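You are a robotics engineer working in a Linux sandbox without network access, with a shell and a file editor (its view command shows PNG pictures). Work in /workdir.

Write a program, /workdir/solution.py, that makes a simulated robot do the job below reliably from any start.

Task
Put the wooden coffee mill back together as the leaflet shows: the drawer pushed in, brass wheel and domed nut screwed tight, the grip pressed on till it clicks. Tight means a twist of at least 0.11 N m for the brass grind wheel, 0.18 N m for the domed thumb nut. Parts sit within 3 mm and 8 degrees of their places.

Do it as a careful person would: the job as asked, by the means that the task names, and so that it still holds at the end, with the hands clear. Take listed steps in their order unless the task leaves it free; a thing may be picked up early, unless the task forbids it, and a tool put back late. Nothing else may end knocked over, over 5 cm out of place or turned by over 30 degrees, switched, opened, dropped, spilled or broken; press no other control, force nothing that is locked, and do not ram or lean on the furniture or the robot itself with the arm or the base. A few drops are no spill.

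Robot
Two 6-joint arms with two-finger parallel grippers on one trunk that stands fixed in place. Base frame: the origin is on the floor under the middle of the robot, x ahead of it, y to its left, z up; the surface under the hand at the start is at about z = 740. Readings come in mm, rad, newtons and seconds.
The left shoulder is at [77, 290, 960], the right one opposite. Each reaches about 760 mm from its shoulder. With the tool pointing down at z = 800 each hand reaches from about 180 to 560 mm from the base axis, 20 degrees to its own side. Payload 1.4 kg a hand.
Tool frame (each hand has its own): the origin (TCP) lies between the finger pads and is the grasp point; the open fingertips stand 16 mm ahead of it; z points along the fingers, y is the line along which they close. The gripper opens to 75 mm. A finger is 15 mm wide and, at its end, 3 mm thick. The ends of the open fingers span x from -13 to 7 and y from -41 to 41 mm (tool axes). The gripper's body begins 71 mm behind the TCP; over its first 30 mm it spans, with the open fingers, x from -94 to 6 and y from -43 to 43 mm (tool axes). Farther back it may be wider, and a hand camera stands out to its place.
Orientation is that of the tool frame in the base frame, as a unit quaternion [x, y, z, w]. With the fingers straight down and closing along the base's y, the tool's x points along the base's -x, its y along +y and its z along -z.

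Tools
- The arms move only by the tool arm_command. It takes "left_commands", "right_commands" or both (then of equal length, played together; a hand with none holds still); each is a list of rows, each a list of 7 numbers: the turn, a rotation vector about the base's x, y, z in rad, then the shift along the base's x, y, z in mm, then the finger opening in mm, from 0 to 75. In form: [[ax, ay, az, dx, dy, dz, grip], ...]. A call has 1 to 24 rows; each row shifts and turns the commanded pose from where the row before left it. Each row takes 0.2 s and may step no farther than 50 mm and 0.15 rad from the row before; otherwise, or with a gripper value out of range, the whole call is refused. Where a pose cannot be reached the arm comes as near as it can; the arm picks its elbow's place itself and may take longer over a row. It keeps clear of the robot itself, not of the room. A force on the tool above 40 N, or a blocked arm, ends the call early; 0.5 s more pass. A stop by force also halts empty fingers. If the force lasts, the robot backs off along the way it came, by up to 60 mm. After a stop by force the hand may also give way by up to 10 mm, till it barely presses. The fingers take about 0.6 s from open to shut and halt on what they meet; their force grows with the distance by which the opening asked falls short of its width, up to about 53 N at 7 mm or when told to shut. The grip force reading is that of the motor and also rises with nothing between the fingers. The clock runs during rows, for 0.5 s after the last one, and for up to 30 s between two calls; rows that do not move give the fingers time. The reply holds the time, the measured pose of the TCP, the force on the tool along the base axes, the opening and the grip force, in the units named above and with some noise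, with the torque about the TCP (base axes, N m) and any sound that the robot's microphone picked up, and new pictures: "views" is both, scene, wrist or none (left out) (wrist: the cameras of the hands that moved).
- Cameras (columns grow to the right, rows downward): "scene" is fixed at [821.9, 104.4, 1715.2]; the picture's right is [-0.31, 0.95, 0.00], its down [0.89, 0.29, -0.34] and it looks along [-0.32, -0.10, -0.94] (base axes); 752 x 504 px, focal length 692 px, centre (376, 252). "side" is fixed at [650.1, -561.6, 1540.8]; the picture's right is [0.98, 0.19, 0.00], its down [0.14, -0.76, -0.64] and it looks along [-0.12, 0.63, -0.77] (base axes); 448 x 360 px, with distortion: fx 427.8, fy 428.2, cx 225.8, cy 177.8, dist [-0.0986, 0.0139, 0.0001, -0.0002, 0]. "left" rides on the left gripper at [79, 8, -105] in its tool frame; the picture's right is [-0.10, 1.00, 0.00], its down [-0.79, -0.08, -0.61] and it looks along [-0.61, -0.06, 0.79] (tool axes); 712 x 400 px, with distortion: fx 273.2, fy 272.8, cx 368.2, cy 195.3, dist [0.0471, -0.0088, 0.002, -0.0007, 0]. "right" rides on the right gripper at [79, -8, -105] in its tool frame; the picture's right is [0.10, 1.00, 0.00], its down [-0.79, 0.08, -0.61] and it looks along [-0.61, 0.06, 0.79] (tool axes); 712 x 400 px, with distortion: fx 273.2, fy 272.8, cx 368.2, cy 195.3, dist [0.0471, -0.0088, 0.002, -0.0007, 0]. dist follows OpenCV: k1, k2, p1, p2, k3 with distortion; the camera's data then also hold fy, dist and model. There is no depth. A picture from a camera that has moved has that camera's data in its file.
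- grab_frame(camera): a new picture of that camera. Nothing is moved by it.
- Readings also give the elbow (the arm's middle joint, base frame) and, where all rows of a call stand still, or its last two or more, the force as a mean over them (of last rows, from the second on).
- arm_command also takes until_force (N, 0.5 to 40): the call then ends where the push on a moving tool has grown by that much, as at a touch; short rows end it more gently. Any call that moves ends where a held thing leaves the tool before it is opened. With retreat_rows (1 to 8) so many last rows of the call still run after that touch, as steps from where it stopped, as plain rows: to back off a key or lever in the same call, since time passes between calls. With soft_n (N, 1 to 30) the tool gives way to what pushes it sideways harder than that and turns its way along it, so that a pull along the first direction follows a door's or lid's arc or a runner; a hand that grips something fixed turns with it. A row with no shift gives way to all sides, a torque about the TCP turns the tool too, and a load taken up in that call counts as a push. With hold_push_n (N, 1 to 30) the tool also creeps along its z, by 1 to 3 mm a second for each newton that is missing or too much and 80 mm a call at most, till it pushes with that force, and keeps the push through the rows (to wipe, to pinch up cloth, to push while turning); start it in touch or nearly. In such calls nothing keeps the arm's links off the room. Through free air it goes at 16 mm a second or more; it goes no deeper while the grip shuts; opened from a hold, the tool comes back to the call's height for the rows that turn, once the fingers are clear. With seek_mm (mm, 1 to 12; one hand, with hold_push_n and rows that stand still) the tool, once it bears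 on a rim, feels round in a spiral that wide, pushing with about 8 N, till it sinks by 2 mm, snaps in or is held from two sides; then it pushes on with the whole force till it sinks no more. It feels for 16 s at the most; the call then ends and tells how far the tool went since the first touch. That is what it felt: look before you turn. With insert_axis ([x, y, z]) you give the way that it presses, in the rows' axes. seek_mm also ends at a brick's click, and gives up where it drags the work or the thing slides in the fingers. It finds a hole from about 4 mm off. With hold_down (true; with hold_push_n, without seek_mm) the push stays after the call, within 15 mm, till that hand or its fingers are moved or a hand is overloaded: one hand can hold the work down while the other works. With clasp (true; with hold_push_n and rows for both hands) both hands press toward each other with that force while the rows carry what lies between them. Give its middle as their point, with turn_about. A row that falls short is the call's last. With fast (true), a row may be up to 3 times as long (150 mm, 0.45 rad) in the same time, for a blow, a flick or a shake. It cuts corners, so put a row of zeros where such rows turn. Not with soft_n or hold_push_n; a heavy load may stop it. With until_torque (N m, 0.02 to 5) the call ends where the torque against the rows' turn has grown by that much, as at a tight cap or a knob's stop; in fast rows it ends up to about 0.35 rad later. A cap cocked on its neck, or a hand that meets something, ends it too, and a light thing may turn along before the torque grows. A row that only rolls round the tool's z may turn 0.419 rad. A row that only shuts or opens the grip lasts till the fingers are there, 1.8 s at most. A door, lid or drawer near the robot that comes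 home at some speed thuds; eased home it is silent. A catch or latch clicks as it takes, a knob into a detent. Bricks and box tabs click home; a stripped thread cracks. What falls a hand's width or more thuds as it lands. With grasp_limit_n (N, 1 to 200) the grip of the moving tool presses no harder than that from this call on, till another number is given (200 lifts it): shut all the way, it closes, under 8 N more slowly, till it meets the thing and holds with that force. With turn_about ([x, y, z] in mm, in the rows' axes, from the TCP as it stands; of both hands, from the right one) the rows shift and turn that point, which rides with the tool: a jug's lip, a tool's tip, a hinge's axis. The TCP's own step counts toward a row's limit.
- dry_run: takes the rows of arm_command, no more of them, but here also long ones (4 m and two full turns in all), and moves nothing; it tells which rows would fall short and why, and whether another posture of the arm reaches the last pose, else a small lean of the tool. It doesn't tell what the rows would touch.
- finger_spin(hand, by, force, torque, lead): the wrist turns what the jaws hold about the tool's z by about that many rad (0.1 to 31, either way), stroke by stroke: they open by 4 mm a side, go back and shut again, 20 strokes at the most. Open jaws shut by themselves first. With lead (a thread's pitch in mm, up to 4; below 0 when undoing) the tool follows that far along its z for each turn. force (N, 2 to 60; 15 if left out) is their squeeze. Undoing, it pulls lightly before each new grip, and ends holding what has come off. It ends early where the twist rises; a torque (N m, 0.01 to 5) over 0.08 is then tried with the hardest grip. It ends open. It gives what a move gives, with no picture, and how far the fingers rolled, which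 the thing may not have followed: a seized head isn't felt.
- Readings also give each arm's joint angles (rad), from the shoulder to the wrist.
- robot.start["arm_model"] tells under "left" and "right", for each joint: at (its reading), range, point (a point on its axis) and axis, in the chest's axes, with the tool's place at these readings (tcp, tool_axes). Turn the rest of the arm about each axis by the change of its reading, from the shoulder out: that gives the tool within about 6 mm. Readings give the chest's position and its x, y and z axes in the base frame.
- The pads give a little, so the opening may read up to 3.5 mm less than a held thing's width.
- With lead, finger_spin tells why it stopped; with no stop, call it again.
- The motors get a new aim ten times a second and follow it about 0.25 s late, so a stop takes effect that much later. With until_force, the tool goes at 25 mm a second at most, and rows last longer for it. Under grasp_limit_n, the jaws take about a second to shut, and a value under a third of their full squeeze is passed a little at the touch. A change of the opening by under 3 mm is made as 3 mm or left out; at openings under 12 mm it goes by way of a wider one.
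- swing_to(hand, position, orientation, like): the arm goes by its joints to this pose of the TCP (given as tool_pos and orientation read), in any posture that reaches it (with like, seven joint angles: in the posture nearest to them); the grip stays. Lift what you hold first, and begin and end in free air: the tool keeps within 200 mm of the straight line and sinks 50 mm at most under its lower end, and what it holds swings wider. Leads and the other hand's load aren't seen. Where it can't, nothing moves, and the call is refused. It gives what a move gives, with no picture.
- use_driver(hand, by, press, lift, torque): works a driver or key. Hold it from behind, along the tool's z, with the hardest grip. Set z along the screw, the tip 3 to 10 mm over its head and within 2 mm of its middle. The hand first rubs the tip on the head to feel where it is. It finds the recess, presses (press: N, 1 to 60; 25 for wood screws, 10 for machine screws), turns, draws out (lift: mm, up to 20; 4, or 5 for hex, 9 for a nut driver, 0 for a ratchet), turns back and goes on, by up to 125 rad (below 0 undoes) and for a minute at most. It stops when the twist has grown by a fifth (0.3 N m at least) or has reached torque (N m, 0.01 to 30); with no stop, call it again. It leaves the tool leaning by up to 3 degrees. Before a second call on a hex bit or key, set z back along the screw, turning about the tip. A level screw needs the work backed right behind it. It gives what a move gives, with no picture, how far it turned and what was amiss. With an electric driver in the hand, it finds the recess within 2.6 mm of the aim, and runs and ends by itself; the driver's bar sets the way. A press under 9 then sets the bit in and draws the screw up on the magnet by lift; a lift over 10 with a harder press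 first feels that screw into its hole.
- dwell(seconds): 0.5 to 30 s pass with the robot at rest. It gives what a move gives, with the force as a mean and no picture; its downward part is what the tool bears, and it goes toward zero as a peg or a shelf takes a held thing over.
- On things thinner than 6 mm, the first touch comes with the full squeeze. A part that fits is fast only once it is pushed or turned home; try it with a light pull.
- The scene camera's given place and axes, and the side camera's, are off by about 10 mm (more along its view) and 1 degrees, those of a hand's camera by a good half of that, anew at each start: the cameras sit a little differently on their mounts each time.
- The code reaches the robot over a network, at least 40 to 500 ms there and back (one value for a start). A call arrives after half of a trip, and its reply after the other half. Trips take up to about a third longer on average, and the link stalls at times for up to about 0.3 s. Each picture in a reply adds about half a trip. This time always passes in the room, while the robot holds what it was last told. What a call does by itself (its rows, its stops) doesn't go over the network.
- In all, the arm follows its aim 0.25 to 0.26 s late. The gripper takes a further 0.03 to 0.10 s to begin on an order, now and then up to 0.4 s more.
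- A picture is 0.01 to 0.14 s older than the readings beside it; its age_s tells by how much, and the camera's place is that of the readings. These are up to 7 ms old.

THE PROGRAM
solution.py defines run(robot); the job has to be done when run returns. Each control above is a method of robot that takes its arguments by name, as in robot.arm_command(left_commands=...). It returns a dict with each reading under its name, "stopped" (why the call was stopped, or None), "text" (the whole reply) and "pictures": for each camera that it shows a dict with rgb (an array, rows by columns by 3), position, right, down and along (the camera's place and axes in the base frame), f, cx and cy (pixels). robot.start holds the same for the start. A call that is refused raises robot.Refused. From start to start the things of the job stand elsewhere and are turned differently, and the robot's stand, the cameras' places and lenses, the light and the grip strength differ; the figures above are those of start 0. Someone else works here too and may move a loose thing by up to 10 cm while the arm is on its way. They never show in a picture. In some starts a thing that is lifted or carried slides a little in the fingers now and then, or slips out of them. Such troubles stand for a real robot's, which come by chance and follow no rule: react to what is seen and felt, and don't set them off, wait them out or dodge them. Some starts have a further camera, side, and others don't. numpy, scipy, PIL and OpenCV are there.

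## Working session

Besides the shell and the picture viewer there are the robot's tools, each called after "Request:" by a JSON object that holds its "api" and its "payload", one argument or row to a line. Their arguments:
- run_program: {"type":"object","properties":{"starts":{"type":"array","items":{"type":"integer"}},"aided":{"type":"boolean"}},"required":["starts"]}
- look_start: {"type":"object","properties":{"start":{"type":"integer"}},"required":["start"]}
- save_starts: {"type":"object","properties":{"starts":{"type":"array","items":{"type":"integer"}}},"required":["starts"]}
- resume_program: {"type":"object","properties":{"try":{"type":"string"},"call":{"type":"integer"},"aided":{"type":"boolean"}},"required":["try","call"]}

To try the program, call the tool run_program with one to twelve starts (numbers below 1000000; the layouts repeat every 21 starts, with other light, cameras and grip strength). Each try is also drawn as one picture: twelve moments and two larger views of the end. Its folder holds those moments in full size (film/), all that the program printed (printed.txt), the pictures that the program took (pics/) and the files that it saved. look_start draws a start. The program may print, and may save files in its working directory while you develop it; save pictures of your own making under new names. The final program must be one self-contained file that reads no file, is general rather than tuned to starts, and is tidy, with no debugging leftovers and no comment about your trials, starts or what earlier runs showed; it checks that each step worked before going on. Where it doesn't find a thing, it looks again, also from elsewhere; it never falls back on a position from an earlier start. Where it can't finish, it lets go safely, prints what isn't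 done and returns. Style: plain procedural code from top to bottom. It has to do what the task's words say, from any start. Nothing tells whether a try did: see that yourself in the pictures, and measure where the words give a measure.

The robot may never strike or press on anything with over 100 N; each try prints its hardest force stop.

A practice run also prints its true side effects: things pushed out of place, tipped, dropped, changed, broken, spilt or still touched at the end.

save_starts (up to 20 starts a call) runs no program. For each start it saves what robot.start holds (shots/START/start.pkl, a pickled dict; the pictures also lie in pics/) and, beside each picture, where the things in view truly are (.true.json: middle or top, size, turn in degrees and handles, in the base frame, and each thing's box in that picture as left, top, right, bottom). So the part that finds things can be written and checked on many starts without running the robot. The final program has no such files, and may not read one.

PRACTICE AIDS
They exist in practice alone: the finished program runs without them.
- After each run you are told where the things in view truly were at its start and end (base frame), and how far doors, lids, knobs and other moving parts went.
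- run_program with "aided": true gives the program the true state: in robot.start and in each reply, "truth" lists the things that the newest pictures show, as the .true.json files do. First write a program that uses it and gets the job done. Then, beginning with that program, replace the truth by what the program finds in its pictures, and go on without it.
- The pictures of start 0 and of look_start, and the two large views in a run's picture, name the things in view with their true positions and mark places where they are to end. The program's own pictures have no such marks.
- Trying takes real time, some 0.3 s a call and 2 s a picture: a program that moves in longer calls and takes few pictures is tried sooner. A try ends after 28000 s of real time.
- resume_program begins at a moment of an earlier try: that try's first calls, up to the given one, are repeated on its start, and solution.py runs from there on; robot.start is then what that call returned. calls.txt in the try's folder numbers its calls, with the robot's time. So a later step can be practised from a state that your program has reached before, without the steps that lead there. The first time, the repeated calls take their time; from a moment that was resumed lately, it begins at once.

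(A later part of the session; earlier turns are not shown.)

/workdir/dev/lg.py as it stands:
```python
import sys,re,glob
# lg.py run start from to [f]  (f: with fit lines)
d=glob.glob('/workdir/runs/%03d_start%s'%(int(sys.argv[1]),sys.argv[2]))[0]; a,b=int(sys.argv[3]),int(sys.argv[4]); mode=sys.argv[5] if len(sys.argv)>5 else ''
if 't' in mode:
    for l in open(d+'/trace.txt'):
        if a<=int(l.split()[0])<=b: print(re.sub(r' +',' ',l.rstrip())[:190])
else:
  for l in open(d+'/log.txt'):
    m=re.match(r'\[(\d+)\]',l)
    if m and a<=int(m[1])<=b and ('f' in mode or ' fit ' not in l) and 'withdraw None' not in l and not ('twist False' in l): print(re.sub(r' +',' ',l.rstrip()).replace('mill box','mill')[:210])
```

View /workdir/runs/058_start46/film.png

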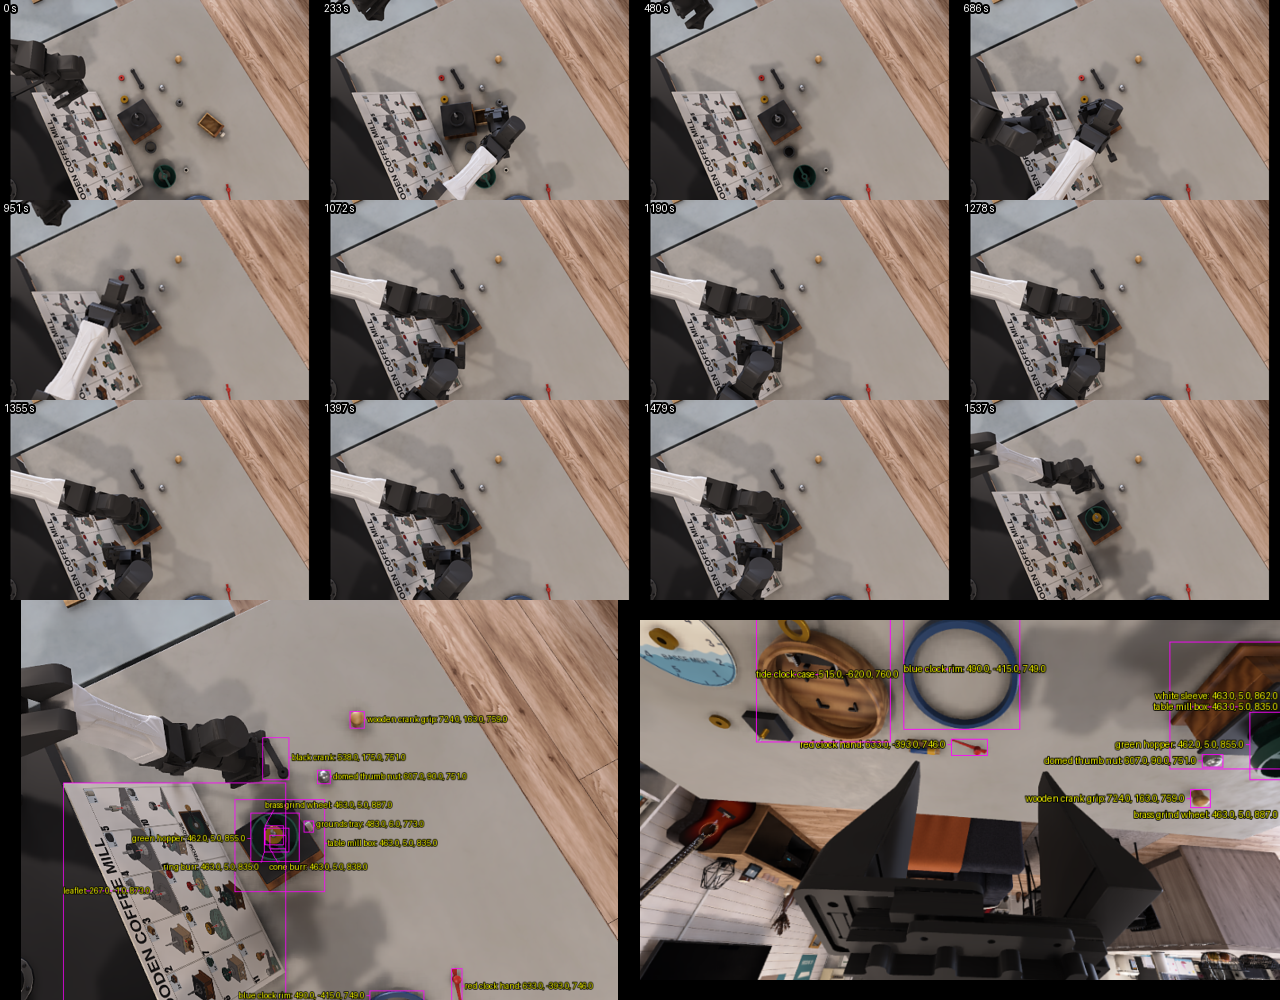

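```bash
cd /workdir/dev; python3 lg.py 58 46 453 575 f
```

```text
[453] CK brass_wheel call 453 t 1017.1 cpu 92
[455] fit 1 mill 0.92/518 d[ 2.4 0.5 -0. ] 0.2
[455] fit 1 crank 0.95/66 d[ 0. 0. -0.] 0.0
[455] fit 1 lock ring 1.00/23 d[-0. 0. -0.] 0.0
[455] fit 1 grip 0.89/19 d[-0. 0. -0.] 0.0
[455] fit 1 domed nut 0.96/24 d[-0. 0. -0.] 0.0
[455] take lock ring left hd -10 p 40 [496.5 205.2 740. ] lean 0 cpu 93
[457] fit 1 lock ring 1.00/80 d[ 0.5 -2.1 -0.1] 0.0
[457] fit 1 lock ring 1.00/80 d[ 0.5 -0.7 -0.2] 0.0
[461] shut at [ 5.7 0.6 16.7]
[463] took lock ring gap 22.8
[463] ease 117
[469] fit 2 mill 0.79/954 d[-2.2 0. -0.1] 0.2
[469] fit 2 mill 0.79/955 d[-0.7 1.4 -0.1] 0.2
[469] likeliest lock ring [0.5 1.7 0.4]
[469] fit 2 lock ring 0.93/92 d[0. 0. 0.] 0.3
[469] likeliest spindle [1.1 0.4 0. ]
[469] hold [ -3.9 -1.5 201.7] yaw -115.4 lean 1.0 tip [1.1 0.4]
[472] lower False [ -6. -0.7 192. ] yaw -115.4 lean 0.1 TRUE lock ring [ -4.1 -0.6 191. ] yaw -37.0 tilt 1 | mill [463. 5.] 95.0 0
[475] fit 2 mill 0.81/895 d[-1. -1.1 0.1] 0.2
[475] fit 2 mill 0.81/900 d[-1. 1.7 0.1] 0.2
[475] likeliest lock ring [0.1 0.4 0.1]
[475] fit 2 lock ring 0.95/91 d[-0.1 0. 0. ] 0.3
[475] likeliest spindle [-0.3 0.2 -0.2]
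[475] hold [-11.2 -1.5 202.9] yaw -115.5 lean 0.4 tip [0.8 0.6]
[479] unsettled [-1. 0.2 0.6]
[481] lower False [ -4.5 0.1 190. ] yaw -115.4 lean 0.2 TRUE lock ring [ -3.9 1.3 190. ] yaw -37.0 tilt 1 | mill [463. 5.] 95.0 0
[484] fit 2 mill 0.82/920 d[0.4 0.1 0.1] 0.0
[484] fit 2 mill 0.82/924 d[-1. 1.5 0.1] 0.1
[484] likeliest lock ring [-0.3 -0.1 0.1]
[484] fit 2 lock ring 0.98/83 d[-0. -0. 0.] 0.0
[484] likeliest spindle [ 0.1 -0.1 0.2]
[484] hold [-10.6 -0.4 201.9] yaw -116.0 lean 1.2 tip [0.9 0.5]
[489] lower False [ -4.8 -0.3 190.4] yaw -115.4 lean 0.2 TRUE lock ring [ -5. 0.4 190. ] yaw -37.0 tilt 2 | mill [463. 5.] 95.0 0
[492] fit 2 mill 0.80/921 d[-0.1 -0.4 0. ] 0.1
[492] fit 2 mill 0.80/917 d[-0.1 1. 0. ] 0.1
[492] likeliest lock ring [ 0.2 0. -0. ]
[492] fit 2 lock ring 0.98/87 d[-0.1 0.1 0. ] 0.5
[492] likeliest spindle [-0.1 0.1 -0.2]
[492] hold [-11.7 -0.8 202.2] yaw -115.7 lean 0.4 tip [0.8 0.6]
[496] unsettled [-0.6 1.7 -0.7]
[498] lower False [ -5.7 1.1 190.5] yaw -115.4 lean 0.2 TRUE lock ring [ -5.9 1.5 190. ] yaw -37.0 tilt 1 | mill [463. 5.] 95.0 0
[501] fit 2 mill 0.79/929 d[-0.1 -0.2 0. ] 0.2
[501] fit 2 mill 0.79/924 d[-0.1 1.2 0. ] 0.2
[501] likeliest lock ring [ 0.1 -0.2 -0.1]
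[501] fit 2 lock ring 0.94/87 d[ 0.1 -0.1 -0. ] 0.1
[501] likeliest spindle [ 0.2 -0. 0.1]
[501] hold [-12.5 2.4 201.8] yaw -115.9 lean 1.3 tip [1. 0.6]
[506] lower False [ -5. -0.1 190.9] yaw -115.4 lean 0.1 TRUE lock ring [ -5. 0.4 190. ] yaw -37.0 tilt 2 | mill [463. 5.] 95.0 0
[507] PRINT Trying again, as the lock ring does not go on.
[516] fit 1 lock ring 1.00/65 d[ 1.2 -0.9 0. ] 0.0
[516] fit 1 lock ring 1.00/65 d[-0.1 0.5 -0.1] 0.0
[516] put down [497. 203.1 739.9]
[518] fit 1 mill 0.91/514 d[ 2.7 1.3 -0. ] 0.2
[518] fit 1 crank 0.94/67 d[ 0. -0. -0.] 0.0
[518] fit 1 lock ring 1.00/27 d[-0.6 1.1 0. ] 0.0
[518] fit 1 grip 0.89/19 d[-0. 0. -0.] 0.0
[518] fit 1 domed nut 0.96/24 d[-0. 0. -0.] 0.0
[518] take lock ring left hd -15 p 40 [497.7 196.1 740. ] lean 0 cpu 100
[520] fit 1 lock ring 1.00/76 d[ 0.3 -1.4 -0.1] 0.0
[520] fit 1 lock ring 1.00/76 d[ 0.3 -0. -0.1] 0.0
[524] shut at [ 5.2 -0.3 16.9]
[526] took lock ring gap 22.8
[526] ease 117
[532] fit 2 mill 0.76/1085 d[-2.1 -0.3 -0. ] 0.2
[532] fit 2 mill 0.77/1083 d[-0.6 1.1 -0. ] 0.2
[532] likeliest lock ring [ 0.1 1.3 -0.1]
[532] fit 2 lock ring 0.93/91 d[-0. 0. 0.] 0.2
[532] likeliest spindle [1. 0.4 0. ]
[532] hold [ -4.7 -1.9 202.7] yaw -110.8 lean 1.1 tip [1. 0.4]
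[536] lower False [ -5.7 0.4 191.1] yaw -110.6 lean 0.2 TRUE lock ring [ -5. 0.4 190. ] yaw -32.0 tilt 1 | mill [463. 5.] 95.0 0
[539] fit 2 mill 0.78/1061 d[ 0.2 0.4 -0.1] 0.0
[539] fit 2 mill 0.78/1061 d[ 0.2 0.4 -0.1] 0.0
[539] likeliest lock ring [ 0.2 -0.3 -0.1]
[539] fit 2 lock ring 0.95/97 d[ 0.1 -0. -0. ] 0.2
[539] likeliest spindle [0. 0. 0.1]
[539] hold [-13. -0.3 202.1] yaw -110.8 lean 0.7 tip [1.1 0.4]
[545] lower False [ -5.9 -0.3 190.4] yaw -110.4 lean 0.2 TRUE lock ring [ -5. 0.4 190. ] yaw -32.0 tilt 0 | mill [463. 5.] 95.0 0
[548] fit 2 mill 0.78/1075 d[-0.6 -0.9 0.1] 0.1
[548] fit 2 mill 0.77/1071 d[-0.6 1.9 0.1] 0.1
[548] likeliest lock ring [ 0. 0.3 -0. ]
[548] fit 2 lock ring 0.91/90 d[-0. -0. 0.] 0.2
[548] likeliest spindle [ 0. -0. -0.]
[548] hold [-12. -0.2 201. ] yaw -110.5 lean 1.0 tip [1.1 0.4]
[554] lower False [ -6.8 -0.1 191. ] yaw -110.4 lean 0.2 TRUE lock ring [ -7. 0.6 190. ] yaw -32.0 tilt 1 | mill [463. 5.] 95.0 0
[557] fit 2 mill 0.79/1047 d[ 0.4 0.3 -0.1] 0.0
[557] fit 2 mill 0.79/1044 d[-1.1 1.7 -0.1] 0.0
[557] likeliest lock ring [ 0.1 -0.4 -0. ]
[557] fit 2 lock ring 0.97/86 d[-0. -0.1 0. ] 0.1
[557] likeliest spindle [-0.1 0.1 -0.1]
[557] hold [-13. -0.4 202. ] yaw -110.6 lean 1.3 tip [1. 0.5]
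[562] lower False [ -5.8 0.5 195.4] yaw -110.4 lean 0.4 TRUE lock ring [ -5. 0.4 195. ] yaw -32.0 tilt 2 | mill [463. 5.] 95.0 0
[565] fit 2 mill 0.79/952 d[-0.3 -0. 0.3] 0.1
[565] fit 2 mill 0.78/957 d[-1.8 1.4 0.3] 0.0
[565] likeliest lock ring [-0.5 0.6 0. ]
[565] fit 2 lock ring 0.97/86 d[ 0.1 -0.1 -0. ] 0.5
[565] likeliest spindle [-0. -0.1 -0. ]
[565] hold [-12.6 -0.6 208.8] yaw -110.6 lean 0.3 tip [0.9 0.4]
[570] lower False [ -4.9 0.7 190.4] yaw -110.5 lean 0.1 TRUE lock ring [ -4.9 1.4 190. ] yaw -32.0 tilt 2 | mill [463. 5.] 95.0 0
[571] PRINT Trying again, as the lock ring does not go on.
```

```bash
cd /workdir/dev; cat h.py
```

```text
# ================= DEV HARNESS
import pickle,glob,os,time,sys,traceback
np.set_printoptions(precision=1,suppress=True,linewidth=190)
NAMES={'table mill box':MILL,'grounds tray':DRAWER,'cone burr':CONE,'ring burr':BURR,'white sleeve':SLEEVE,'green hopper':HOPPER,'brass grind wheel':WHEEL,'red lock ring':LOCK,'black crank':CRANK,'domed thumb nut':NUT,'wooden crank grip':GRIP,'leaflet':LEAFLET}
ORIGIN={CRANK:[-38,0,0],DRAWER:[0,-23.6,0]}
DEV={'truth':{},'calls':0,'verbose':False,'n':0}
def force_on(hand):
    reading = LINK["reading"]
    return np.array(reading.get(hand + "_mean force", reading[hand + "_force"]), float)


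def note_truth(r):
    t=r.get('truth')
    if t:
        for x in (t['things'] if isinstance(t,dict) else t):
            if x['name'] in NAMES and not (x['name']=='leaflet' and x['centre'][1]<-400): DEV['truth'][NAMES[x['name']]]=x
def true_world():
    return {n:upright([*t['centre'][:2],t['foot_top_z'][0]],np.radians(t['yaw']))@upright(ORIGIN.get(n,[0,0,0])) for n,t in DEV['truth'].items()}
class Proxy:
    def __init__(s,r): s.r=r; s.start=r.start; s.Refused=r.Refused; note_truth(r.start)
    def __getattr__(s,k):
        def f(**kw):
            DEV['calls']+=1; r=getattr(s.r,k)(**kw); note_truth(r)
            if r.get('stopped') and 'torque grew' not in r['stopped']: print('   [%d] STOP'%DEV['calls'],str(r['stopped'])[:140]); log('STOP',r['stopped'])
            ex={k:v for k,v in r.items() if k not in('pictures','text','truth','stopped','time_s','taken','stops so far','chest position','chest axes') and not k.startswith(('left_','right_')) and 'joints allow' not in k and 'stopped in' not in k and 'hardest press' not in k}
            if k=='arm_command':
                h='left' if 'left_commands' in kw else 'right'; old=LINK['reading']; LINK['reading']=r; T=tool_now(h); d=step_between(ARM[h]['aim'],read_pose(h)); LINK['reading']=old
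                print(DEV['calls'],sys._getframe(2).f_code.co_name,sys._getframe(3).f_code.co_name,h[0],len(kw[h+'_commands']),'t',r['time_s'],T[:3,3],tdesc(T),'lag',d[:3],'%.1f'%np.degrees(np.linalg.norm(d[3:])),'F',np.array(r[h+'_force']),'gap',r[h+'_finger_gap'],r[h+'_grasp_force'],file=TRACE)
            if ex: log('EXTRA',str(ex)[:400])
            return r
        return f
def slim(v): return {k:x for k,x in v.items() if k not in('image','slope')}
def fat(v): v['image']=cv2.GaussianBlur(v['rgb'],(0,0),0.6); return v
def checkpoint(name,**more):
    LINK['reading']=r=LINK['robot'].dwell(seconds=0.5)
    pickle.dump(dict(ARM=ARM,WORLD=WORLD,MOUNTED=MOUNTED,LINK={k:v for k,v in LINK.items() if k not in('robot','reading')},reading={k:v for k,v in r.items() if k!='pictures'},DEV=DEV,name=name,more=more),open(f'ck_{name}.pkl','wb'))
    log('CK',name,'call',DEV['calls'],'t',r['time_s'],'cpu %.0f'%time.process_time())
def restore(robot):
    if robot.start['time_s']==0: return None
    best=None
    for f in glob.glob('/workdir/runs/*/ck_*.pkl'):
        c=pickle.load(open(f,'rb')); r=c['reading']
        d=abs(r['time_s']-robot.start['time_s'])+sum(abs(np.subtract(r[h+'_tool_pos'],robot.start[h+'_tool_pos'])).sum() for h in SIDE)
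        if best is None or d<best[0]: best=d,c,f
    d,c,f=best; log('restored',f,'diff %.2f'%d); LINK['heard']=''; ARM.update(c['ARM']); WORLD.update(c['WORLD']); LINK.update(c['LINK']); DEV.update(c['DEV']); LINK.update(robot=robot,reading=robot.start); WORLD.setdefault(SPINDLE,WORLD[MILL]); MOUNTED[:]=c.get('MOUNTED',[SPINDLE]); [ARM[h].setdefault('held',0) for h in SIDE]; return c['name']
def overlay(v,poses=None,g=0.7):
    poses=poses or WORLD; im=(255*(v['rgb'][...,::-1]/255.)**g).astype(np.uint8); im=cv2.resize(im,None,fx=2,fy=2,interpolation=cv2.INTER_CUBIC); inv=np.linalg.inv(v['pose'])
    for n,P in poses.items():
        i=seen_edges(v,n,P,{**WORLD,**poses})
        for p in to_pixels(v,apply(inv@P,SHAPES[n]['points'][i]))*2+.5: cv2.circle(im,(int(p[0]*8),int(p[1]*8)),7,(255,0,255),-1,cv2.LINE_AA,3)
    return im
def shot(tag,*views):
    for v in views: DEV['n']+=1; cv2.imwrite(f"ov_{DEV['n']:03d}_{tag}_{v['camera']}.jpg",overlay(v))
def rep(hand,tag=''):
    T=tool_now(hand); r=LINK['reading']; d=step_between(ARM[hand]['aim'],read_pose(hand))
    print(' ',tag,hand[0],'p',T[:3,3],'lag',d[:3],np.degrees(d[3:]),'F',force_on(hand),'T',np.round(np.array(r[hand+'_torque'])*100),'gap',r[hand+'_finger_gap'],r[hand+'_grasp_force'])
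def compare(names=None):
    T=true_world(); G=WORLD[MILL]@np.linalg.inv(T[MILL])
    for n in names or WORLD:
        if n in T and n in WORLD: print('   %-12s'%n,WORLD[n][:3,3],'err',WORLD[n][:3,3]-T[n][:3,3],'yaw %.1f/%.0f'%(np.degrees(yaw_of(WORLD[n])),DEV['truth'][n]['yaw']),'lean %.1f/%s'%(np.degrees(lean_of(WORLD[n])),DEV['truth'][n]['tilt']))
def jrep(h,tag=''):
    j,l=posture(h); r=LINK['reading']
    print(tag,'p',tool_now(h)[:3,3],'jlag',np.degrees(l),'F',force_on(h),'T',np.round(np.array(r[h+'_torque'])*100),'gap',r[h+'_finger_gap'],r[h+'_grasp_force'])
def tr(name,tag=''):
    r=LINK['robot'].grab_frame(camera='scene'); T=true_world(); t=DEV['truth'][name]
    print('   TRUE',tag,name.split()[-1],apply(np.linalg.inv(T[MILL]),T[name][:3,3]),t['yaw'],t['tilt'],'| mill',T[MILL][:2,3],DEV['truth'][MILL]['yaw'],DEV['truth'][MILL]['tilt'],'| est',apply(np.linalg.inv(WORLD[MILL]),WORLD[name][:3,3]))
def wrench(hand):
    j,l=posture(hand); J=jacobian(hand,j); w=np.linalg.solve(J,l*STIFFNESS)
    return 'lag %s T %s F %s'%(np.round(np.degrees(l)*10),np.round(np.array(LINK['reading'][hand+'_torque'])*100),force_on(hand))
LOG=open('log.txt','a',buffering=1); TRACE=open('trace.txt','a',buffering=1)
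_print=print
def log(*a): _print('[%d]'%DEV['calls'],*a,file=LOG)
def print(*a,**k):
    _print(*a,**k)
    if 'file' not in k: log('PRINT',*a)
    if 'file' not in k and sys.exc_info()[1] and not isinstance(sys.exc_info()[1],Trouble): log(traceback.format_exc()); _print('CRASH',traceback.format_exc()[-400:])
def wrap(fname,after=None,before=None):
    f=globals()[fname]
    def g(*a,**k):
        if before: before(*a,**k)
        r=f(*a,**k)
        if after: after(r,*a,**k)
        return r
    globals()[fname]=g
def tstr(name):
    if not DEV.get('aided'): return ''
    LINK['robot'].grab_frame(camera='scene'); T=true_world()
    if name not in T: return ''
    t=DEV['truth'][name]; m=DEV['truth'][MILL]
    return 'TRUE %s %s yaw %s tilt %s | mill %s %s %s'%(name,apply(np.linalg.inv(T[MILL]),T[name][:3,3]),t['yaw']-m['yaw'],t['tilt'],T[MILL][:2,3],m['yaw'],m['tilt'])
def tabs(name):
    if not DEV.get('aided'): return ''
    LINK['robot'].grab_frame(camera='scene'); t=DEV['truth'][name]; return 'TRUE %s tilt %s yaw %s'%(t['centre'],t['tilt'],t['yaw'])
def rel(name): return '%s yaw %.1f lean %.1f'%(apply(np.linalg.inv(WORLD[MILL]),WORLD[name][:3,3]),np.degrees(wrapped(yaw_of(WORLD[name])-yaw_of(WORLD[MILL]))),np.degrees(lean_of(WORLD[name])))
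def tdesc(tool): return 'hd %.0f p %.0f'%(np.degrees(heading_of(tool)),np.degrees(np.arctan2(-tool[2,0],-tool[2,2])))+(' jaw %.0f'%np.degrees(np.arcsin(tool[2,1])) if abs(tool[2,1])>.1 else '')
def _fit(r,views,poses,*a,**k):
    if sys._getframe(2).f_code.co_name=='likeliest': return
    out=''
    for n in poses:
        d=step_between(poses[n],r[0][n]); out+=' %s %.2f/%d d%s %.1f'%(n,*r[1][n],d[:3],np.degrees(np.linalg.norm(d[3:])))
    log('   fit',len(views),out)
    if len(views)<4 and sys._getframe(2).f_code.co_name!='review':
        pickle.dump(dict(views=[slim(v) for v in views],WORLD=WORLD,poses=poses,result=r,by=sys._getframe(3).f_code.co_name,ARM=ARM,MOUNTED=MOUNTED),open('fit_%03d_%s.pkl'%(DEV['calls'],list(poses)[0].split()[-1]),'wb'))
        for v,c in zip(views,r[2]):
            DEV['n']+=1; cv2.imwrite('ov_%03d_c%d_%s_%s.jpg'%(DEV['n'],DEV['calls'],list(poses)[0].split()[-1],v['camera']),overlay({**v,'pose':c},r[0]),[1,70])
def instrument():
    wrap('fit',_fit)
    wrap('likeliest',lambda r,v,n,*a:log('   likeliest',n,step_between(DEV['was'],WORLD[n])[:3]),lambda v,n,*a:DEV.__setitem__('was',WORLD[n]))
    wrap('take',lambda r,h,n,t,*a:log('took',n,'gap',gap_of(h)),lambda h,n,t,*a:log('take',n,h,tdesc(t),WORLD[n][:3,3],'lean %.0f'%np.degrees(lean_of(WORLD[n])),'cpu %.0f'%time.process_time()))
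    wrap('shut_on',None,lambda h,n,w:log('  shut at',(np.linalg.inv(tool_now(h))@WORLD[n])[:3,3]) if n not in TWIST or height_of(n)<50 else 0)
    wrap('settle',lambda r,h,t,*a:r or log('  unsettled',step_between(t,tool_now(h))[:3]))
    wrap('shift_mill',lambda r,g:log('shifted',step_between(g,WORLD[MILL])[:2],'%.1f'%np.degrees(step_between(g,WORLD[MILL])[5]),tstr(MILL)),lambda g:log('shift',step_between(WORLD[MILL],g)[:2],'%.0f'%np.degrees(step_between(WORLD[MILL],g)[5])))
    wrap('put_down',lambda r,h,p:log('put down',p[:3,3]))
    wrap('inspect_drawer',lambda r:log('  drawer',rel(DRAWER),tstr(DRAWER)))
    wrap('push_drawer_home',lambda r:log('home',rel(DRAWER),tstr(DRAWER)))
    wrap('inspect_hold',lambda r,h:log('  hold',rel(ARM[h]['load'][0]),'tip',(WORLD[SPINDLE]-WORLD[MILL])[:2,3]))
    wrap('lower',lambda r,h,n,t:log('  lower',r,rel(n),tstr(n)))
    wrap('measure_drawer',lambda r,v,f:log('drawer out %.1f'%drawn_out(),v['camera'],tstr(DRAWER)))
    wrap('find_seated',lambda r,v,n,*a:log('seated',n,'%.1f'%(height_of(n)-HOME[n]),rel(n),tstr(n)))
    wrap('feel_in',lambda r,h,n,t,rad:log('  feel',rad,rel(n)))
    wrap('widest_stroke',lambda r,n:log('  strokes',r[0],np.degrees(r[1:])))
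    wrap('twist',lambda r,h,n:log('  twist',r,tstr(n) if r else '',tstr(CRANK) if r and n==NUT else ''))
    wrap('press_grip',lambda r:log('pressed',tstr(GRIP),tstr(CRANK)))
    wrap('grasp_for_seat',lambda r,n:DEV.__setitem__('ease',r[0]))
    wrap('withdraw',None,lambda:log('withdraw',repr(sys.exc_info()[1])))
    wrap('overlook',None,lambda h:log('overlook'))
    wrap('candidates',lambda r,n,o,*a,**k:log('cands',n,len(o),*['| %.2f %.2f %s %.0f'%(m,s,apply(P,middle_of(n))[:2].round(),np.degrees(lean_of(P))) for m,s,P in r[:4]]))
    wrap('examine',lambda r,n,P:log('examined',n,r,'%s %.0f'%(apply(WORLD[n],middle_of(n)),np.degrees(lean_of(WORLD[n]))) if r else '',tabs(n)))
    wrap('plan_regrasp',lambda r,n:log('no regrasp',n) if not r else log('regrasp',n,r[0],tdesc(r[1]),'w',r[2],'to',apply(r[3],middle_of(n)),'lean %.0f'%np.degrees(lean_of(r[3])),tdesc(r[3]@np.linalg.inv(WORLD[n])@r[1]),'cpu %.0f'%time.process_time()))
    wrap('plan_fetch',lambda r,n:log('no fetch',n) if not r else log('fetch',n,r[0],tdesc(r[1]),'to',r[3][:3,3],'cpu %.0f'%time.process_time()))
    wrap('set_on',None,lambda h,n,t:log('  ease %.0f'%DEV['ease']))
```

```bash
cd /workdir/dev; python3 lg.py 58 46 462 506 t; python3 lg.py 58 46 575 800 | grep -v likeliest | cut -c1-170 | tail -50
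```

```text
462 shut_on g l 3 t 1033.9 [491. 205.7 756.1] hd -10 p 40 lag [ 3.3 -8.6 0.5] 0.8 F [ 0.9 -1.2 0.7] gap 22.8 56.1
463 follow glide l 8 t 1036.1 [491.4 197.8 796.7] hd -11 p 40 lag [-0.5 -3.7 -2.7] 0.5 F [-0.1 -0.4 -0.5] gap 22.8 56.0
464 follow travel l 11 t 1039.0 [518.8 93.6 898.3] hd -20 p 44 lag [-0.7 -4.7 -4. ] 0.5 F [-0.5 0.1 -0.2] gap 22.8 55.7
465 follow travel l 10 t 1041.6 [472.2 -3.6 973.5] hd -31 p 40 lag [ 0.5 -5.4 -0.1] 0.3 F [-0.5 -0.2 -1.1] gap 22.8 55.9
466 follow glide l 6 t 1043.3 [472.1 -1.3 957.4] hd -31 p 40 lag [-0. -5.1 -2.3] 0.5 F [-0.3 0.3 -0.9] gap 22.8 55.7
467 follow travel r 17 t 1047.9 [407.3 -82.9 981.1] hd 57 p 55 lag [ 1.6 -0.3 1.2] 0.7 F [0.9 0.5 0.5] gap 74.7 0.0
470 settle g l 3 t 1050.2 [471.4 1.9 951.4] hd -31 p 41 lag [-0. -6.7 -3.6] 0.7 F [-0.2 0.1 1.1] gap 22.8 56.0
471 follow glide l 7 t 1052.2 [471.3 -3.3 947.8] hd -31 p 41 lag [ 1.2 -5.4 1.2] 0.3 F [-0.4 -0.1 -0.4] gap 22.8 55.7
473 follow glide l 8 t 1054.4 [471.3 -9.9 958.7] hd -32 p 41 lag [ 0.6 -4.9 -0.7] 0.2 F [-0.6 0.1 -0.5] gap 22.8 56.2
476 follow glide l 5 t 1057.1 [470.7 -16.3 961.3] hd -32 p 41 lag [ 0.5 -4.9 1. ] 0.4 F [-0.3 0.2 0. ] gap 22.8 56.0
477 settle g l 5 t 1058.7 [469.8 -0.1 948.7] hd -31 p 40 lag [ 0.7 -6.4 -3. ] 0.3 F [-1.3 1. -0.7] gap 22.8 55.8
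478 settle g l 2 t 1059.6 [470.7 2.5 952.8] hd -31 p 41 lag [ 1.5 -6. -2.9] 0.4 F [ 0.4 -0.3 -0.8] gap 22.8 55.6
479 settle g l 2 t 1060.6 [468.9 1.8 953.5] hd -31 p 41 lag [ 0.8 -5.3 -2.2] 0.4 F [-0.1 0.4 -0.8] gap 22.8 55.9
480 follow glide l 7 t 1062.5 [469.4 -3.3 945.9] hd -32 p 41 lag [ 0.6 -4.1 1.5] 0.4 F [-0.9 1.6 -1.7] gap 22.8 55.9
482 follow glide l 8 t 1064.8 [471.1 -9.1 957.8] hd -32 p 41 lag [ 1.9 -4.6 0.2] 0.4 F [-0.2 0. -0.4] gap 22.8 55.8
485 follow glide l 4 t 1067.3 [471.8 -14.9 960.1] hd -32 p 41 lag [ 1.5 -4.6 0.8] 0.3 F [-0.3 -0.2 -0.6] gap 22.8 56.0
486 settle g l 5 t 1068.9 [469.5 -0.4 949.9] hd -31 p 40 lag [ 0.5 -6.5 -2.2] 0.6 F [ 1.6 -1.2 0.4] gap 22.8 56.1
487 settle g l 2 t 1069.8 [470.5 2.1 952.3] hd -31 p 41 lag [ 0.4 -5.8 -2.7] 0.5 F [ 1.8 -1.2 -0.8] gap 22.8 56.1
488 follow glide l 7 t 1071.8 [470.5 -3.7 946.3] hd -32 p 41 lag [ 1.1 -4. 1.1] 0.2 F [0.3 0.4 0.2] gap 22.8 55.5
490 follow glide l 7 t 1073.9 [471.1 -10.9 958.1] hd -32 p 41 lag [ 1.2 -5.5 0.3] 0.2 F [ 0.4 -0.7 -0.6] gap 22.8 55.8
493 follow glide l 5 t 1076.6 [470.9 -16.8 960.5] hd -32 p 41 lag [ 0.7 -4.7 0.8] 0.3 F [-0.6 0.1 -0.1] gap 22.8 56.4
494 settle g l 5 t 1078.2 [470.4 -2. 949.3] hd -31 p 40 lag [ 1.3 -7.1 -2.6] 0.4 F [ 1.5 -0.8 -0.2] gap 22.8 56.4
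495 settle g l 2 t 1079.2 [470.5 -0.4 951.9] hd -31 p 41 lag [ 1.5 -8.5 -3.5] 0.5 F [ 1.2 -0.9 0.3] gap 22.8 55.7
496 settle g l 2 t 1080.1 [469.9 2.7 952.2] hd -31 p 40 lag [ 1.1 -7.1 -4. ] 0.5 F [ 1.4 -0.6 -0.1] gap 22.8 56.3
497 follow glide l 8 t 1082.3 [468.9 -5. 946.5] hd -32 p 40 lag [ 0.2 -4.4 2.1] 0.2 F [ 0.1 1.5 -0.1] gap 22.8 56.1
499 follow glide l 8 t 1084.5 [467.7 -11.8 957.9] hd -32 p 41 lag [-0.5 -5. -0.1] 0.2 F [-0.6 0. -0.1] gap 22.8 55.4
502 follow glide l 5 t 1087.3 [466.7 -18.4 960.8] hd -32 p 41 lag [ 0.2 -5.1 1.2] 0.3 F [ 0.4 0.2 -0.6] gap 22.8 56.1
503 settle g l 5 t 1088.9 [469.7 -1.2 949.2] hd -31 p 39 lag [-0.5 -7.4 -2.6] 0.7 F [ 0.5 -0.3 0.2] gap 22.8 55.6
504 settle g l 2 t 1089.8 [470.2 0.8 952.7] hd -31 p 40 lag [-0.4 -7.1 -3. ] 0.7 F [-0.2 -0.3 -0.8] gap 22.8 56.0
505 follow glide l 7 t 1091.8 [469.6 -4.6 947. ] hd -31 p 40 lag [ 0.7 -4.2 1.9] 0.3 F [-0.1 -0.2 0.7] gap 22.8 56.5
[606] hold [ -9.1 -1.2 205.5] yaw -110.3 lean 1.4 tip [0.6 0.8]
[611] lower False [ -5.4 0.4 193.5] yaw -110.3 lean 0.0 TRUE lock ring [ -6. 0.5 192. ] yaw -30.0 tilt 1 | mill [463. 5.] 95.0 0
[614] hold [-11.3 0.9 205.3] yaw -110.8 lean 0.2 tip [0.6 0.8]
[619] lower False [ -5.1 -0. 192.6] yaw -110.4 lean 0.1 TRUE lock ring [ -6. 0.5 192. ] yaw -30.0 tilt 1 | mill [463. 5.] 95.0 0
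[622] hold [-12.3 0.7 204.9] yaw -110.7 lean 0.8 tip [0.8 0.7]
[627] lower False [ -5.7 1.1 190.8] yaw -110.3 lean 0.1 TRUE lock ring [ -4.9 1.4 190. ] yaw -30.0 tilt 2 | mill [463. 5.] 95.0 0
[630] hold [-11.5 0.3 203.3] yaw -110.5 lean 0.5 tip [0.9 0.5]
[635] lower False [ -5.8 1.2 190.4] yaw -110.4 lean 0.0 TRUE lock ring [ -6. 0.5 190. ] yaw -30.0 tilt 1 | mill [463. 5.] 95.0 0
[636] PRINT Trying again, as the lock ring does not go on.
[645] put down [500.4 185.5 739.6]
[647] take lock ring left hd -16 p 40 [501.9 177.1 740. ] lean 0 cpu 117
[653] shut at [ 4.9 0.2 17.3]
[655] took lock ring gap 22.5
[655] ease 116
[661] hold [ -5.6 -0.1 206.1] yaw -110.3 lean 1.1 tip [0.1 0.3]
[665] lower False [ -7.1 1.6 190.8] yaw -110.1 lean 0.2 TRUE lock ring [ -6. 0.5 190. ] yaw -30.0 tilt 1 | mill [463. 5.] 95.0 0
[668] hold [-11.9 0.6 201.3] yaw -110.6 lean 0.4 tip [0.3 0.7]
[673] lower False [ -5.1 0.9 193.5] yaw -110.3 lean 0.2 TRUE lock ring [ -5.9 1.5 193. ] yaw -30.0 tilt 0 | mill [463. 5.] 95.0 0
[676] hold [-12.1 0.3 206.2] yaw -110.4 lean 1.0 tip [0.3 0.9]
[681] lower False [ -5.2 -0.3 191.8] yaw -110.4 lean 0.1 TRUE lock ring [ -6. 0.5 191. ] yaw -30.0 tilt 1 | mill [463. 5.] 95.0 0
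[684] hold [-12.9 0.6 204.6] yaw -110.9 lean 0.3 tip [0.2 0. ]
[690] feel 2.5 [ -9.7 -3.5 190.4] yaw -110.3 lean 1.3
[691] feel 4 [-12.8 -3. 185.8] yaw -110.8 lean 1.6
[692] lower False [-12.8 -3. 185.8] yaw -110.8 lean 1.6 TRUE lock ring [-14.2 -1.8 185. ] yaw -30.0 tilt 2 | mill [463. 5.] 95.0 0
[695] hold [-19.1 -2.1 197.8] yaw -111.1 lean 1.1 tip [0.9 0.8]
[699] unsettled [-0. 1. 1.4]
[701] lower False [ -4.4 0.9 190.8] yaw -110.4 lean 0.4 TRUE lock ring [ -4.9 1.4 190. ] yaw -29.0 tilt 1 | mill [463. 5.] 95.0 0
[702] PRINT Trying again, as the lock ring does not go on.
[712] put down [502.4 175.7 740. ]
[714] take lock ring left hd -21 p 40 [504.3 168.2 740. ] lean 0 cpu 126
[722] unsettled [-0.3 2.7 -0.5]
[722] shut at [ 4.3 -2.5 17.5]
[724] took lock ring gap 22.2
[724] ease 116
[731] hold [ -5. -2.2 207.5] yaw -109.9 lean 0.2 tip [0.8 0.5]
[735] lower False [ -5.8 -1. 190.7] yaw -110.4 lean 0.3 TRUE lock ring [ -5.1 -0.6 190. ] yaw -29.0 tilt 0 | mill [463. 5.] 95.0 0
[738] hold [-11.8 -2. 203.4] yaw -110.4 lean 0.2 tip [0.8 0.6]
[743] lower False [ -6.5 -0. 190.6] yaw -110.5 lean 0.2 TRUE lock ring [ -6. 0.5 190. ] yaw -29.0 tilt 0 | mill [463. 5.] 95.0 0
[746] hold [-12.2 0.4 201.6] yaw -110.5 lean 0.2 tip [0.8 0.5]
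[751] lower False [ -6.8 0.5 192.1] yaw -110.4 lean 0.1 TRUE lock ring [ -6.9 1.6 192. ] yaw -29.0 tilt 0 | mill [463. 5.] 95.0 0
[754] hold [-14.2 1.3 203.1] yaw -110.6 lean 0.0 tip [0.8 0.5]
[760] lower False [ -6.6 0. 190.4] yaw -110.5 lean 0.1 TRUE lock ring [ -7. 0.6 190. ] yaw -29.0 tilt 0 | mill [463. 5.] 95.0 0
[763] hold [-12.4 0.5 202.3] yaw -110.8 lean 0.3 tip [ 0.8 -0. ]
[768] lower False [ -6.3 -0.5 190.3] yaw -110.4 lean 0.4 TRUE lock ring [ -6. 0.5 190. ] yaw -29.0 tilt 0 | mill [463. 5.] 95.0 0
[769] PRINT Trying again, as the lock ring does not go on.
[778] put down [504.6 166.6 739.9]
[780] take lock ring left hd -22 p 40 [504.6 158.1 740. ] lean 0 cpu 135
[788] unsettled [3.8 2. 1.9]
[788] PRINT FAILED in lock_ring 788 take(hand, name, tool, WIDTH[name])
[788] rss 271 cpu 135.34717967
```

```bash
cd /workdir/dev; python3 lg.py 58 46 0 462 t | grep ' l [0-9]* t ' | tail -150 | cut -c1-150 | awk 'NR%1==0' | head -150; python3 lg.py 58 46 355 453
```

```text
1 follow glide l 7 t 2.0 [ 313.3 174. 1029.4] hd 0 p 20 lag [-0.3 0.6 -1.6] 0.5 F [-0.4 0.2 -0.1] gap 75.0 0.1
3 follow travel l 12 t 6.9 [ 389.7 400. 1019.8] hd 0 p 20 lag [-2.3 -0.9 -0.4] 0.2 F [-1.3 -0.3 -1.1] gap 75.0 0.1
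7 follow travel l 13 t 13.2 [450.6 189.4 979.9] hd -41 p 26 lag [1.3 0.7 1.7] 0.4 F [ 0.3 -0.9 -0.3] gap 75.0 0.1
9 follow travel l 11 t 16.3 [434.5 207.9 973.6] hd -66 p 38 jaw 6 lag [-0.2 0.3 -1.2] 0.4 F [ 0.9 -0.2 1.1] gap 45.0 0.1
11 follow travel l 11 t 19.3 [375.2 222.8 990.6] hd -81 p 23 lag [-1.4 0.9 -0.9] 0.3 F [-0.1 1.1 0.4] gap 20.1 0.0
13 follow travel l 11 t 22.6 [373.3 60. 978.6] hd -95 p 31 lag [-2.4 0.8 -0.6] 0.5 F [-0.4 1. -0.7] gap 75.0 0.1
15 follow travel l 9 t 25.2 [461.5 79.5 924.8] hd -98 p 42 lag [ 1.2 -0.1 -1.1] 0.6 F [-0.1 -0.1 1. ] gap 45.0 0.0
17 follow travel l 12 t 28.5 [529.5 188.9 980.2] hd -64 p 49 lag [-0.4 -1.4 -1.6] 0.3 F [ 0. -0.5 0.3] gap 20.1 0.0
19 follow travel l 11 t 31.8 [506.4 199.3 892.1] hd -84 p 55 jaw 7 lag [ 0.4 -0.3 2.3] 0.4 F [ 0.3 -0.2 0.1] gap 74.7 0.1
21 follow travel l 11 t 34.9 [452.8 174.1 907.6] hd -100 p 52 lag [-0.1 -0.2 1.6] 0.2 F [-0.2 -0.3 1. ] gap 44.7 0.1
23 follow travel l 10 t 37.7 [569.2 202.9 839.2] hd -95 p 46 jaw 9 lag [-0.6 -3.2 3.9] 0.2 F [ 0.2 -0.2 1. ] gap 19.8 0.0
25 follow travel l 13 t 41.2 [466.6 155.9 987.6] hd -70 p 24 lag [-0. 0.7 -2.5] 0.5 F [ 1. -0.4 -0.3] gap 75.0 0.0
27 follow travel l 13 t 44.7 [452.6 97.4 947.6] hd -37 p 13 lag [ 0.5 -0.4 0.2] 0.5 F [ 0.2 -0.1 0.3] gap 45.0 0.1
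29 follow travel l 19 t 49.3 [412.2 97.2 937.8] hd -116 p 6 lag [ 1. 0.8 -0.8] 0.4 F [0.6 0. 0.3] gap 20.1 0.0
31 follow travel l 14 t 53.2 [418.3 118.5 874.4] hd -75 p 31 lag [-0.1 -0.1 -1.7] 0.6 F [-0.3 0. 0.1] gap 75.0 0.0
33 follow travel l 11 t 56.3 [414.5 139. 860.8] hd -78 p 55 jaw -10 lag [ 1.3 -0.4 1.4] 0.6 F [-0.9 -0.3 1.2] gap 45.0 0.0
35 follow travel l 11 t 59.3 [465.2 204.8 830. ] hd -46 p 46 jaw -10 lag [ 0. -1.9 0.8] 0.5 F [0.5 0.2 0.5] gap 20.1 0.0
37 follow travel l 9 t 62.3 [434.5 126.3 855. ] hd -52 p 49 jaw -7 lag [ 0.6 0.1 -1.2] 0.3 F [ 0.7 0. -0.4] gap 75.0 0.0
38 follow travel l 8 t 64.4 [450.1 82.7 875.7] hd -57 p 56 lag [-0. 1.4 0.9] 0.4 F [-0.2 0.3 0. ] gap 75.0 0.0
40 follow travel l 19 t 69.1 [363.9 198.6 939.7] hd -101 p 48 jaw 7 lag [-2.3 0.3 -2.6] 0.7 F [-0.7 -0.5 -0.2] gap 45.0 0.2
42 follow travel l 21 t 74.0 [ 390.1 400.4 1022.2] hd 0 p 20 lag [ 0.7 -0.8 -0.5] 0.4 F [1.3 0.2 0.6] gap 45.0 0.2
178 follow travel l 16 t 361.3 [393.7 100.6 951.2] hd -52 p 40 lag [ 1.5 1.3 -1.8] 0.3 F [0.7 0.6 0.5] gap 75.0 0.0
203 follow travel l 14 t 397.9 [ 390.8 396.6 1019.5] hd 0 p 20 lag [ 0.5 -3.6 -0.4] 0.2 F [-0.6 0.1 -0.3] gap 75.0 0.0
214 follow travel l 13 t 422.8 [ 469.8 324.7 1009.1] hd -40 p 24 lag [-0.9 -2.2 -0.5] 0.5 F [-0.7 -0.8 -0.6] gap 75.0 0.0
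216 follow travel l 14 t 426.2 [ 469.5 255.3 1009. ] hd -0 p 24 lag [-0.2 -3. -1.3] 0.4 F [0.4 0.4 0.1] gap 75.0 0.0
218 follow travel l 11 t 429.1 [ 399.6 117.7 1008.4] hd 0 p 24 lag [ 1.6 -2.6 -1.5] 0.4 F [ 1. 0.3 -0.6] gap 75.0 0.0
220 follow travel l 19 t 433.6 [ 420.6 164.9 1010.2] hd -70 p 24 lag [ 0.3 -3.9 0.4] 0.4 F [-0.6 0.6 -0.2] gap 75.0 0.1
222 follow travel l 15 t 437.3 [ 390.5 396.4 1017.8] hd -0 p 20 lag [ 0.9 -3.6 -2.2] 0.5 F [ 0.4 -0.2 0.1] gap 75.0 0.1
251 follow travel l 16 t 509.2 [402.4 85.7 959.4] hd -54 p 45 lag [ 0.3 -2.8 -1.1] 0.4 F [ 0. 0.1 -0.1] gap 75.0 0.0
276 follow travel l 14 t 548.6 [ 390.9 394.2 1020.1] hd -0 p 20 lag [ 0.6 -5.9 0.2] 0.4 F [-0.3 0.1 -0.9] gap 75.0 0.1
293 follow travel l 16 t 583.5 [393.8 95.5 968.1] hd -53 p 44 lag [ 0.5 -2.5 -0.6] 0.3 F [ 0.3 -1.5 -0.3] gap 75.0 0.1
320 follow travel l 14 t 630.6 [ 391.7 394.6 1020.1] hd 0 p 20 lag [ 1.3 -5.5 0.2] 0.4 F [-0.4 0. -0.5] gap 75.0 0.0
333 follow travel l 18 t 661.3 [ 332.3 12.4 1020.5] hd -9 p 38 lag [-2.2 -2.3 0. ] 0.5 F [ 0.1 0.8 -1.2] gap 75.0 0.1
356 follow travel l 16 t 695.4 [ 391.9 395. 1020.1] hd -0 p 20 lag [ 1.1 -4.1 0.1] 0.2 F [ 0.4 0.1 -0.2] gap 75.0 0.0
359 follow travel l 18 t 705.3 [458.4 117.4 796.7] hd -46 p 40 lag [ 0.4 -1.9 1.6] 0.2 F [-0.1 -0.4 0. ] gap 45.0 0.1
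361 follow glide l 8 t 707.6 [461.2 115.6 760.6] hd -45 p 40 lag [ 1.2 -3. 0.7] 0.3 F [ 0.4 -0.4 0.4] gap 45.0 0.2
362 follow glide l 5 t 709.2 [460.6 114.9 756.8] hd -45 p 40 lag [ 0.1 -3.3 0.4] 0.2 F [-0.7 -0.5 0.7] gap 45.0 0.0
363 settle g l 2 t 710.2 [460.8 117.2 756.3] hd -45 p 40 lag [-0.5 -4.3 -1.6] 0.5 F [ 0.1 -0.6 -0.2] gap 45.0 0.1
364 settle g l 2 t 711.1 [461. 119.3 757.5] hd -45 p 40 lag [-0.7 -3.5 -2. ] 0.4 F [0.2 0.6 1.5] gap 45.0 0.0
365 shut_on g l 3 t 712.5 [460.9 119.3 757.6] hd -45 p 40 lag [-0.8 -3.5 -1.9] 0.4 F [-1.2 -1. 0.9] gap 30.0 55.6
366 follow glide l 8 t 714.7 [461.1 113.2 795.9] hd -45 p 40 lag [-3.7 -1.9 -7.2] 1.1 F [ 0.1 0. -1. ] gap 30.0 55.6
367 follow travel l 12 t 717.7 [510.9 71.3 948.5] hd -22 p 47 lag [-2. -1.3 -8.8] 1.5 F [-0.5 -0.9 -1.1] gap 30.0 55.2
368 follow travel l 9 t 720.1 [471.6 -2.5 974.9] hd -1 p 40 lag [-0.5 -1.5 -3.1] 0.9 F [-0.8 0.4 -0.5] gap 30.0 56.0
369 follow glide l 6 t 721.9 [471. -2.6 959. ] hd -1 p 40 lag [-1.5 -2.9 -5. ] 1.1 F [ 0.2 0.3 -0.6] gap 30.0 55.7
373 settle g l 3 t 729.2 [470.7 1.4 952.1] hd -1 p 41 lag [-0.4 -1.3 -7.2] 1.4 F [-0.2 -1. -0.6] gap 30.0 56.0
374 settle g l 2 t 730.2 [469.1 -1.6 956.2] hd -1 p 41 lag [-0.8 -1.9 -5.9] 1.2 F [-0.3 0.8 -1. ] gap 30.0 55.2
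375 settle g l 2 t 731.2 [468.9 -2.2 955.9] hd -1 p 41 lag [-1.1 -2.6 -5.7] 1.3 F [-0.3 0.7 -0.8] gap 30.0 55.8
376 follow glide l 7 t 733.1 [469.5 -2.9 949.9] hd -1 p 41 lag [-1.5 -2.1 -0.9] 0.3 F [-0.2 -1. 0.2] gap 30.0 55.7
377 follow glide l 6 t 734.9 [468.5 -2.6 941.5] hd -1 p 41 lag [-2.3 -1.6 -1.3] 0.3 F [-0.3 -0.1 -0.1] gap 30.0 55.8
378 follow glide l 7 t 736.9 [469.9 -2.4 930.3] hd -1 p 41 lag [-1.2 -1.8 -0.8] 0.6 F [-0.7 -0.4 -0.9] gap 30.0 55.7
379 follow glide l 6 t 738.6 [469.7 -1.7 919.4] hd -1 p 41 lag [-1.7 -1.1 -4.5] 1.1 F [ 0.8 -0.8 -1. ] gap 30.0 56.0
380 follow glide l 7 t 740.6 [469.4 -1.8 911.7] hd -1 p 41 lag [-1.9 -1.1 -1.6] 0.9 F [-0.9 -0.3 -1.1] gap 30.0 55.8
381 follow glide l 5 t 742.2 [469.8 -2.4 910.7] hd -1 p 41 lag [-1.3 -1.8 2.5] 0.6 F [-0.2 -0.1 1.2] gap 30.0 56.0
384 follow start_thread l 14 t 749.4 [472.2 3.9 907.2] hd -66 p 40 lag [ 4.8 -2.6 4.3] 1.4 F [-0.3 0. 0.4] gap 30.0 55.5
385 let_go rise_from l 2 t 750.6 [470.7 3.6 906.4] hd -66 p 40 lag [ 3.1 -3.2 3.5] 0.8 F [-1.1 -0.4 -0.8] gap 42.0 0.1
386 follow glide l 8 t 752.8 [470.6 -1.5 959. ] hd -66 p 40 lag [ 0.3 -3.7 -3.7] 0.4 F [ 0.5 -0.2 -0.1] gap 42.0 0.0
390 follow travel l 17 t 757.8 [ 389.4 393.1 1018.4] hd -0 p 20 lag [ 1.6 -6.2 -1.3] 0.5 F [-1.6 -0.8 -0.8] gap 42.0 0.1
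456 follow travel l 18 t 1026.5 [490.9 198.8 796.1] hd -10 p 40 lag [ 3.4 -5.8 2.2] 0.4 F [-0.8 0.1 -0.2] gap 38.1 0.0
458 follow glide l 8 t 1028.9 [490.5 198.2 759.8] hd -10 p 40 lag [ 2.4 -5.9 2. ] 0.3 F [ 0.6 -0.6 -0.5] gap 38.1 0.1
459 follow glide l 5 t 1030.4 [490.5 198.3 756.2] hd -10 p 40 lag [ 2.2 -5.8 1.9] 0.3 F [ 1.4 -0.2 1. ] gap 38.1 0.1
460 settle g l 3 t 1031.6 [490.6 199.7 756.4] hd -10 p 40 lag [ 2.2 -10. 0.8] 0.8 F [-1.4 -0.2 3. ] gap 38.1 0.0
461 settle g l 2 t 1032.6 [490.6 203.7 756.3] hd -10 p 40 lag [ 3. -10.4 0.7] 1.3 F [0.3 0.6 0.4] gap 38.1 0.1
462 shut_on g l 3 t 1033.9 [491. 205.7 756.1] hd -10 p 40 lag [ 3.3 -8.6 0.5] 0.8 F [ 0.9 -1.2 0.7] gap 22.8 56.1
[355] CK hopper call 355 t 691.6 cpu 87
[358] take brass wheel left hd -45 p 40 [465.5 116.6 740. ] lean 0 cpu 88
[364] shut at [ 5.5 -0.5 18. ]
[366] took brass wheel gap 30.0
[366] ease 127
[372] likeliest brass wheel [-2.1 0.5 0.4]
[372] likeliest spindle [-0.1 0.1 0.1]
[372] hold [ -2.5 -0.1 201.7] yaw -49.8 lean 1.4 tip [-0.1 0.1]
[375] unsettled [-1. -2.1 1.6]
[382] lower True [ -2.2 0.5 153.3] yaw -50.1 lean 0.0 TRUE brass wheel [ -2. 0.2 153. ] yaw 71.0 tilt 1 | mill [463. 5.] 95.0 0
[389] seated brass wheel 9.3 [ 1.5 0.6 150.3] yaw -114.4 lean 0.4 TRUE brass wheel [ 0. 0. 149.] yaw 6.0 tilt 0 | mill [463. 5.] 95.0 0
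[389] strokes right [ 34. 89.1 -15.9]
[394] seated brass wheel 9.6 [ -0.4 1.3 150.6] yaw -114.4 lean 0.9 TRUE brass wheel [ 0. 0. 149.] yaw 6.0 tilt 0 | mill [463. 5.] 95.0 0
[442] twist True TRUE brass wheel [ 0. 0. 141.] yaw 58.0 tilt 0 | mill [463. 5.] 95.0 0
[447] twist True TRUE brass wheel [ 0. 0. 141.] yaw 58.0 tilt 0 | mill [463. 5.] 95.0 0
[452] seated brass wheel 0.3 [ 0.2 -0.1 141.3] yaw 0.0 lean 2.3 TRUE brass wheel [ 0. 0. 141.] yaw 58.0 tilt 0 | mill [463. 5.] 95.0 0
[453] CK brass_wheel call 453 t 1017.1 cpu 92
```

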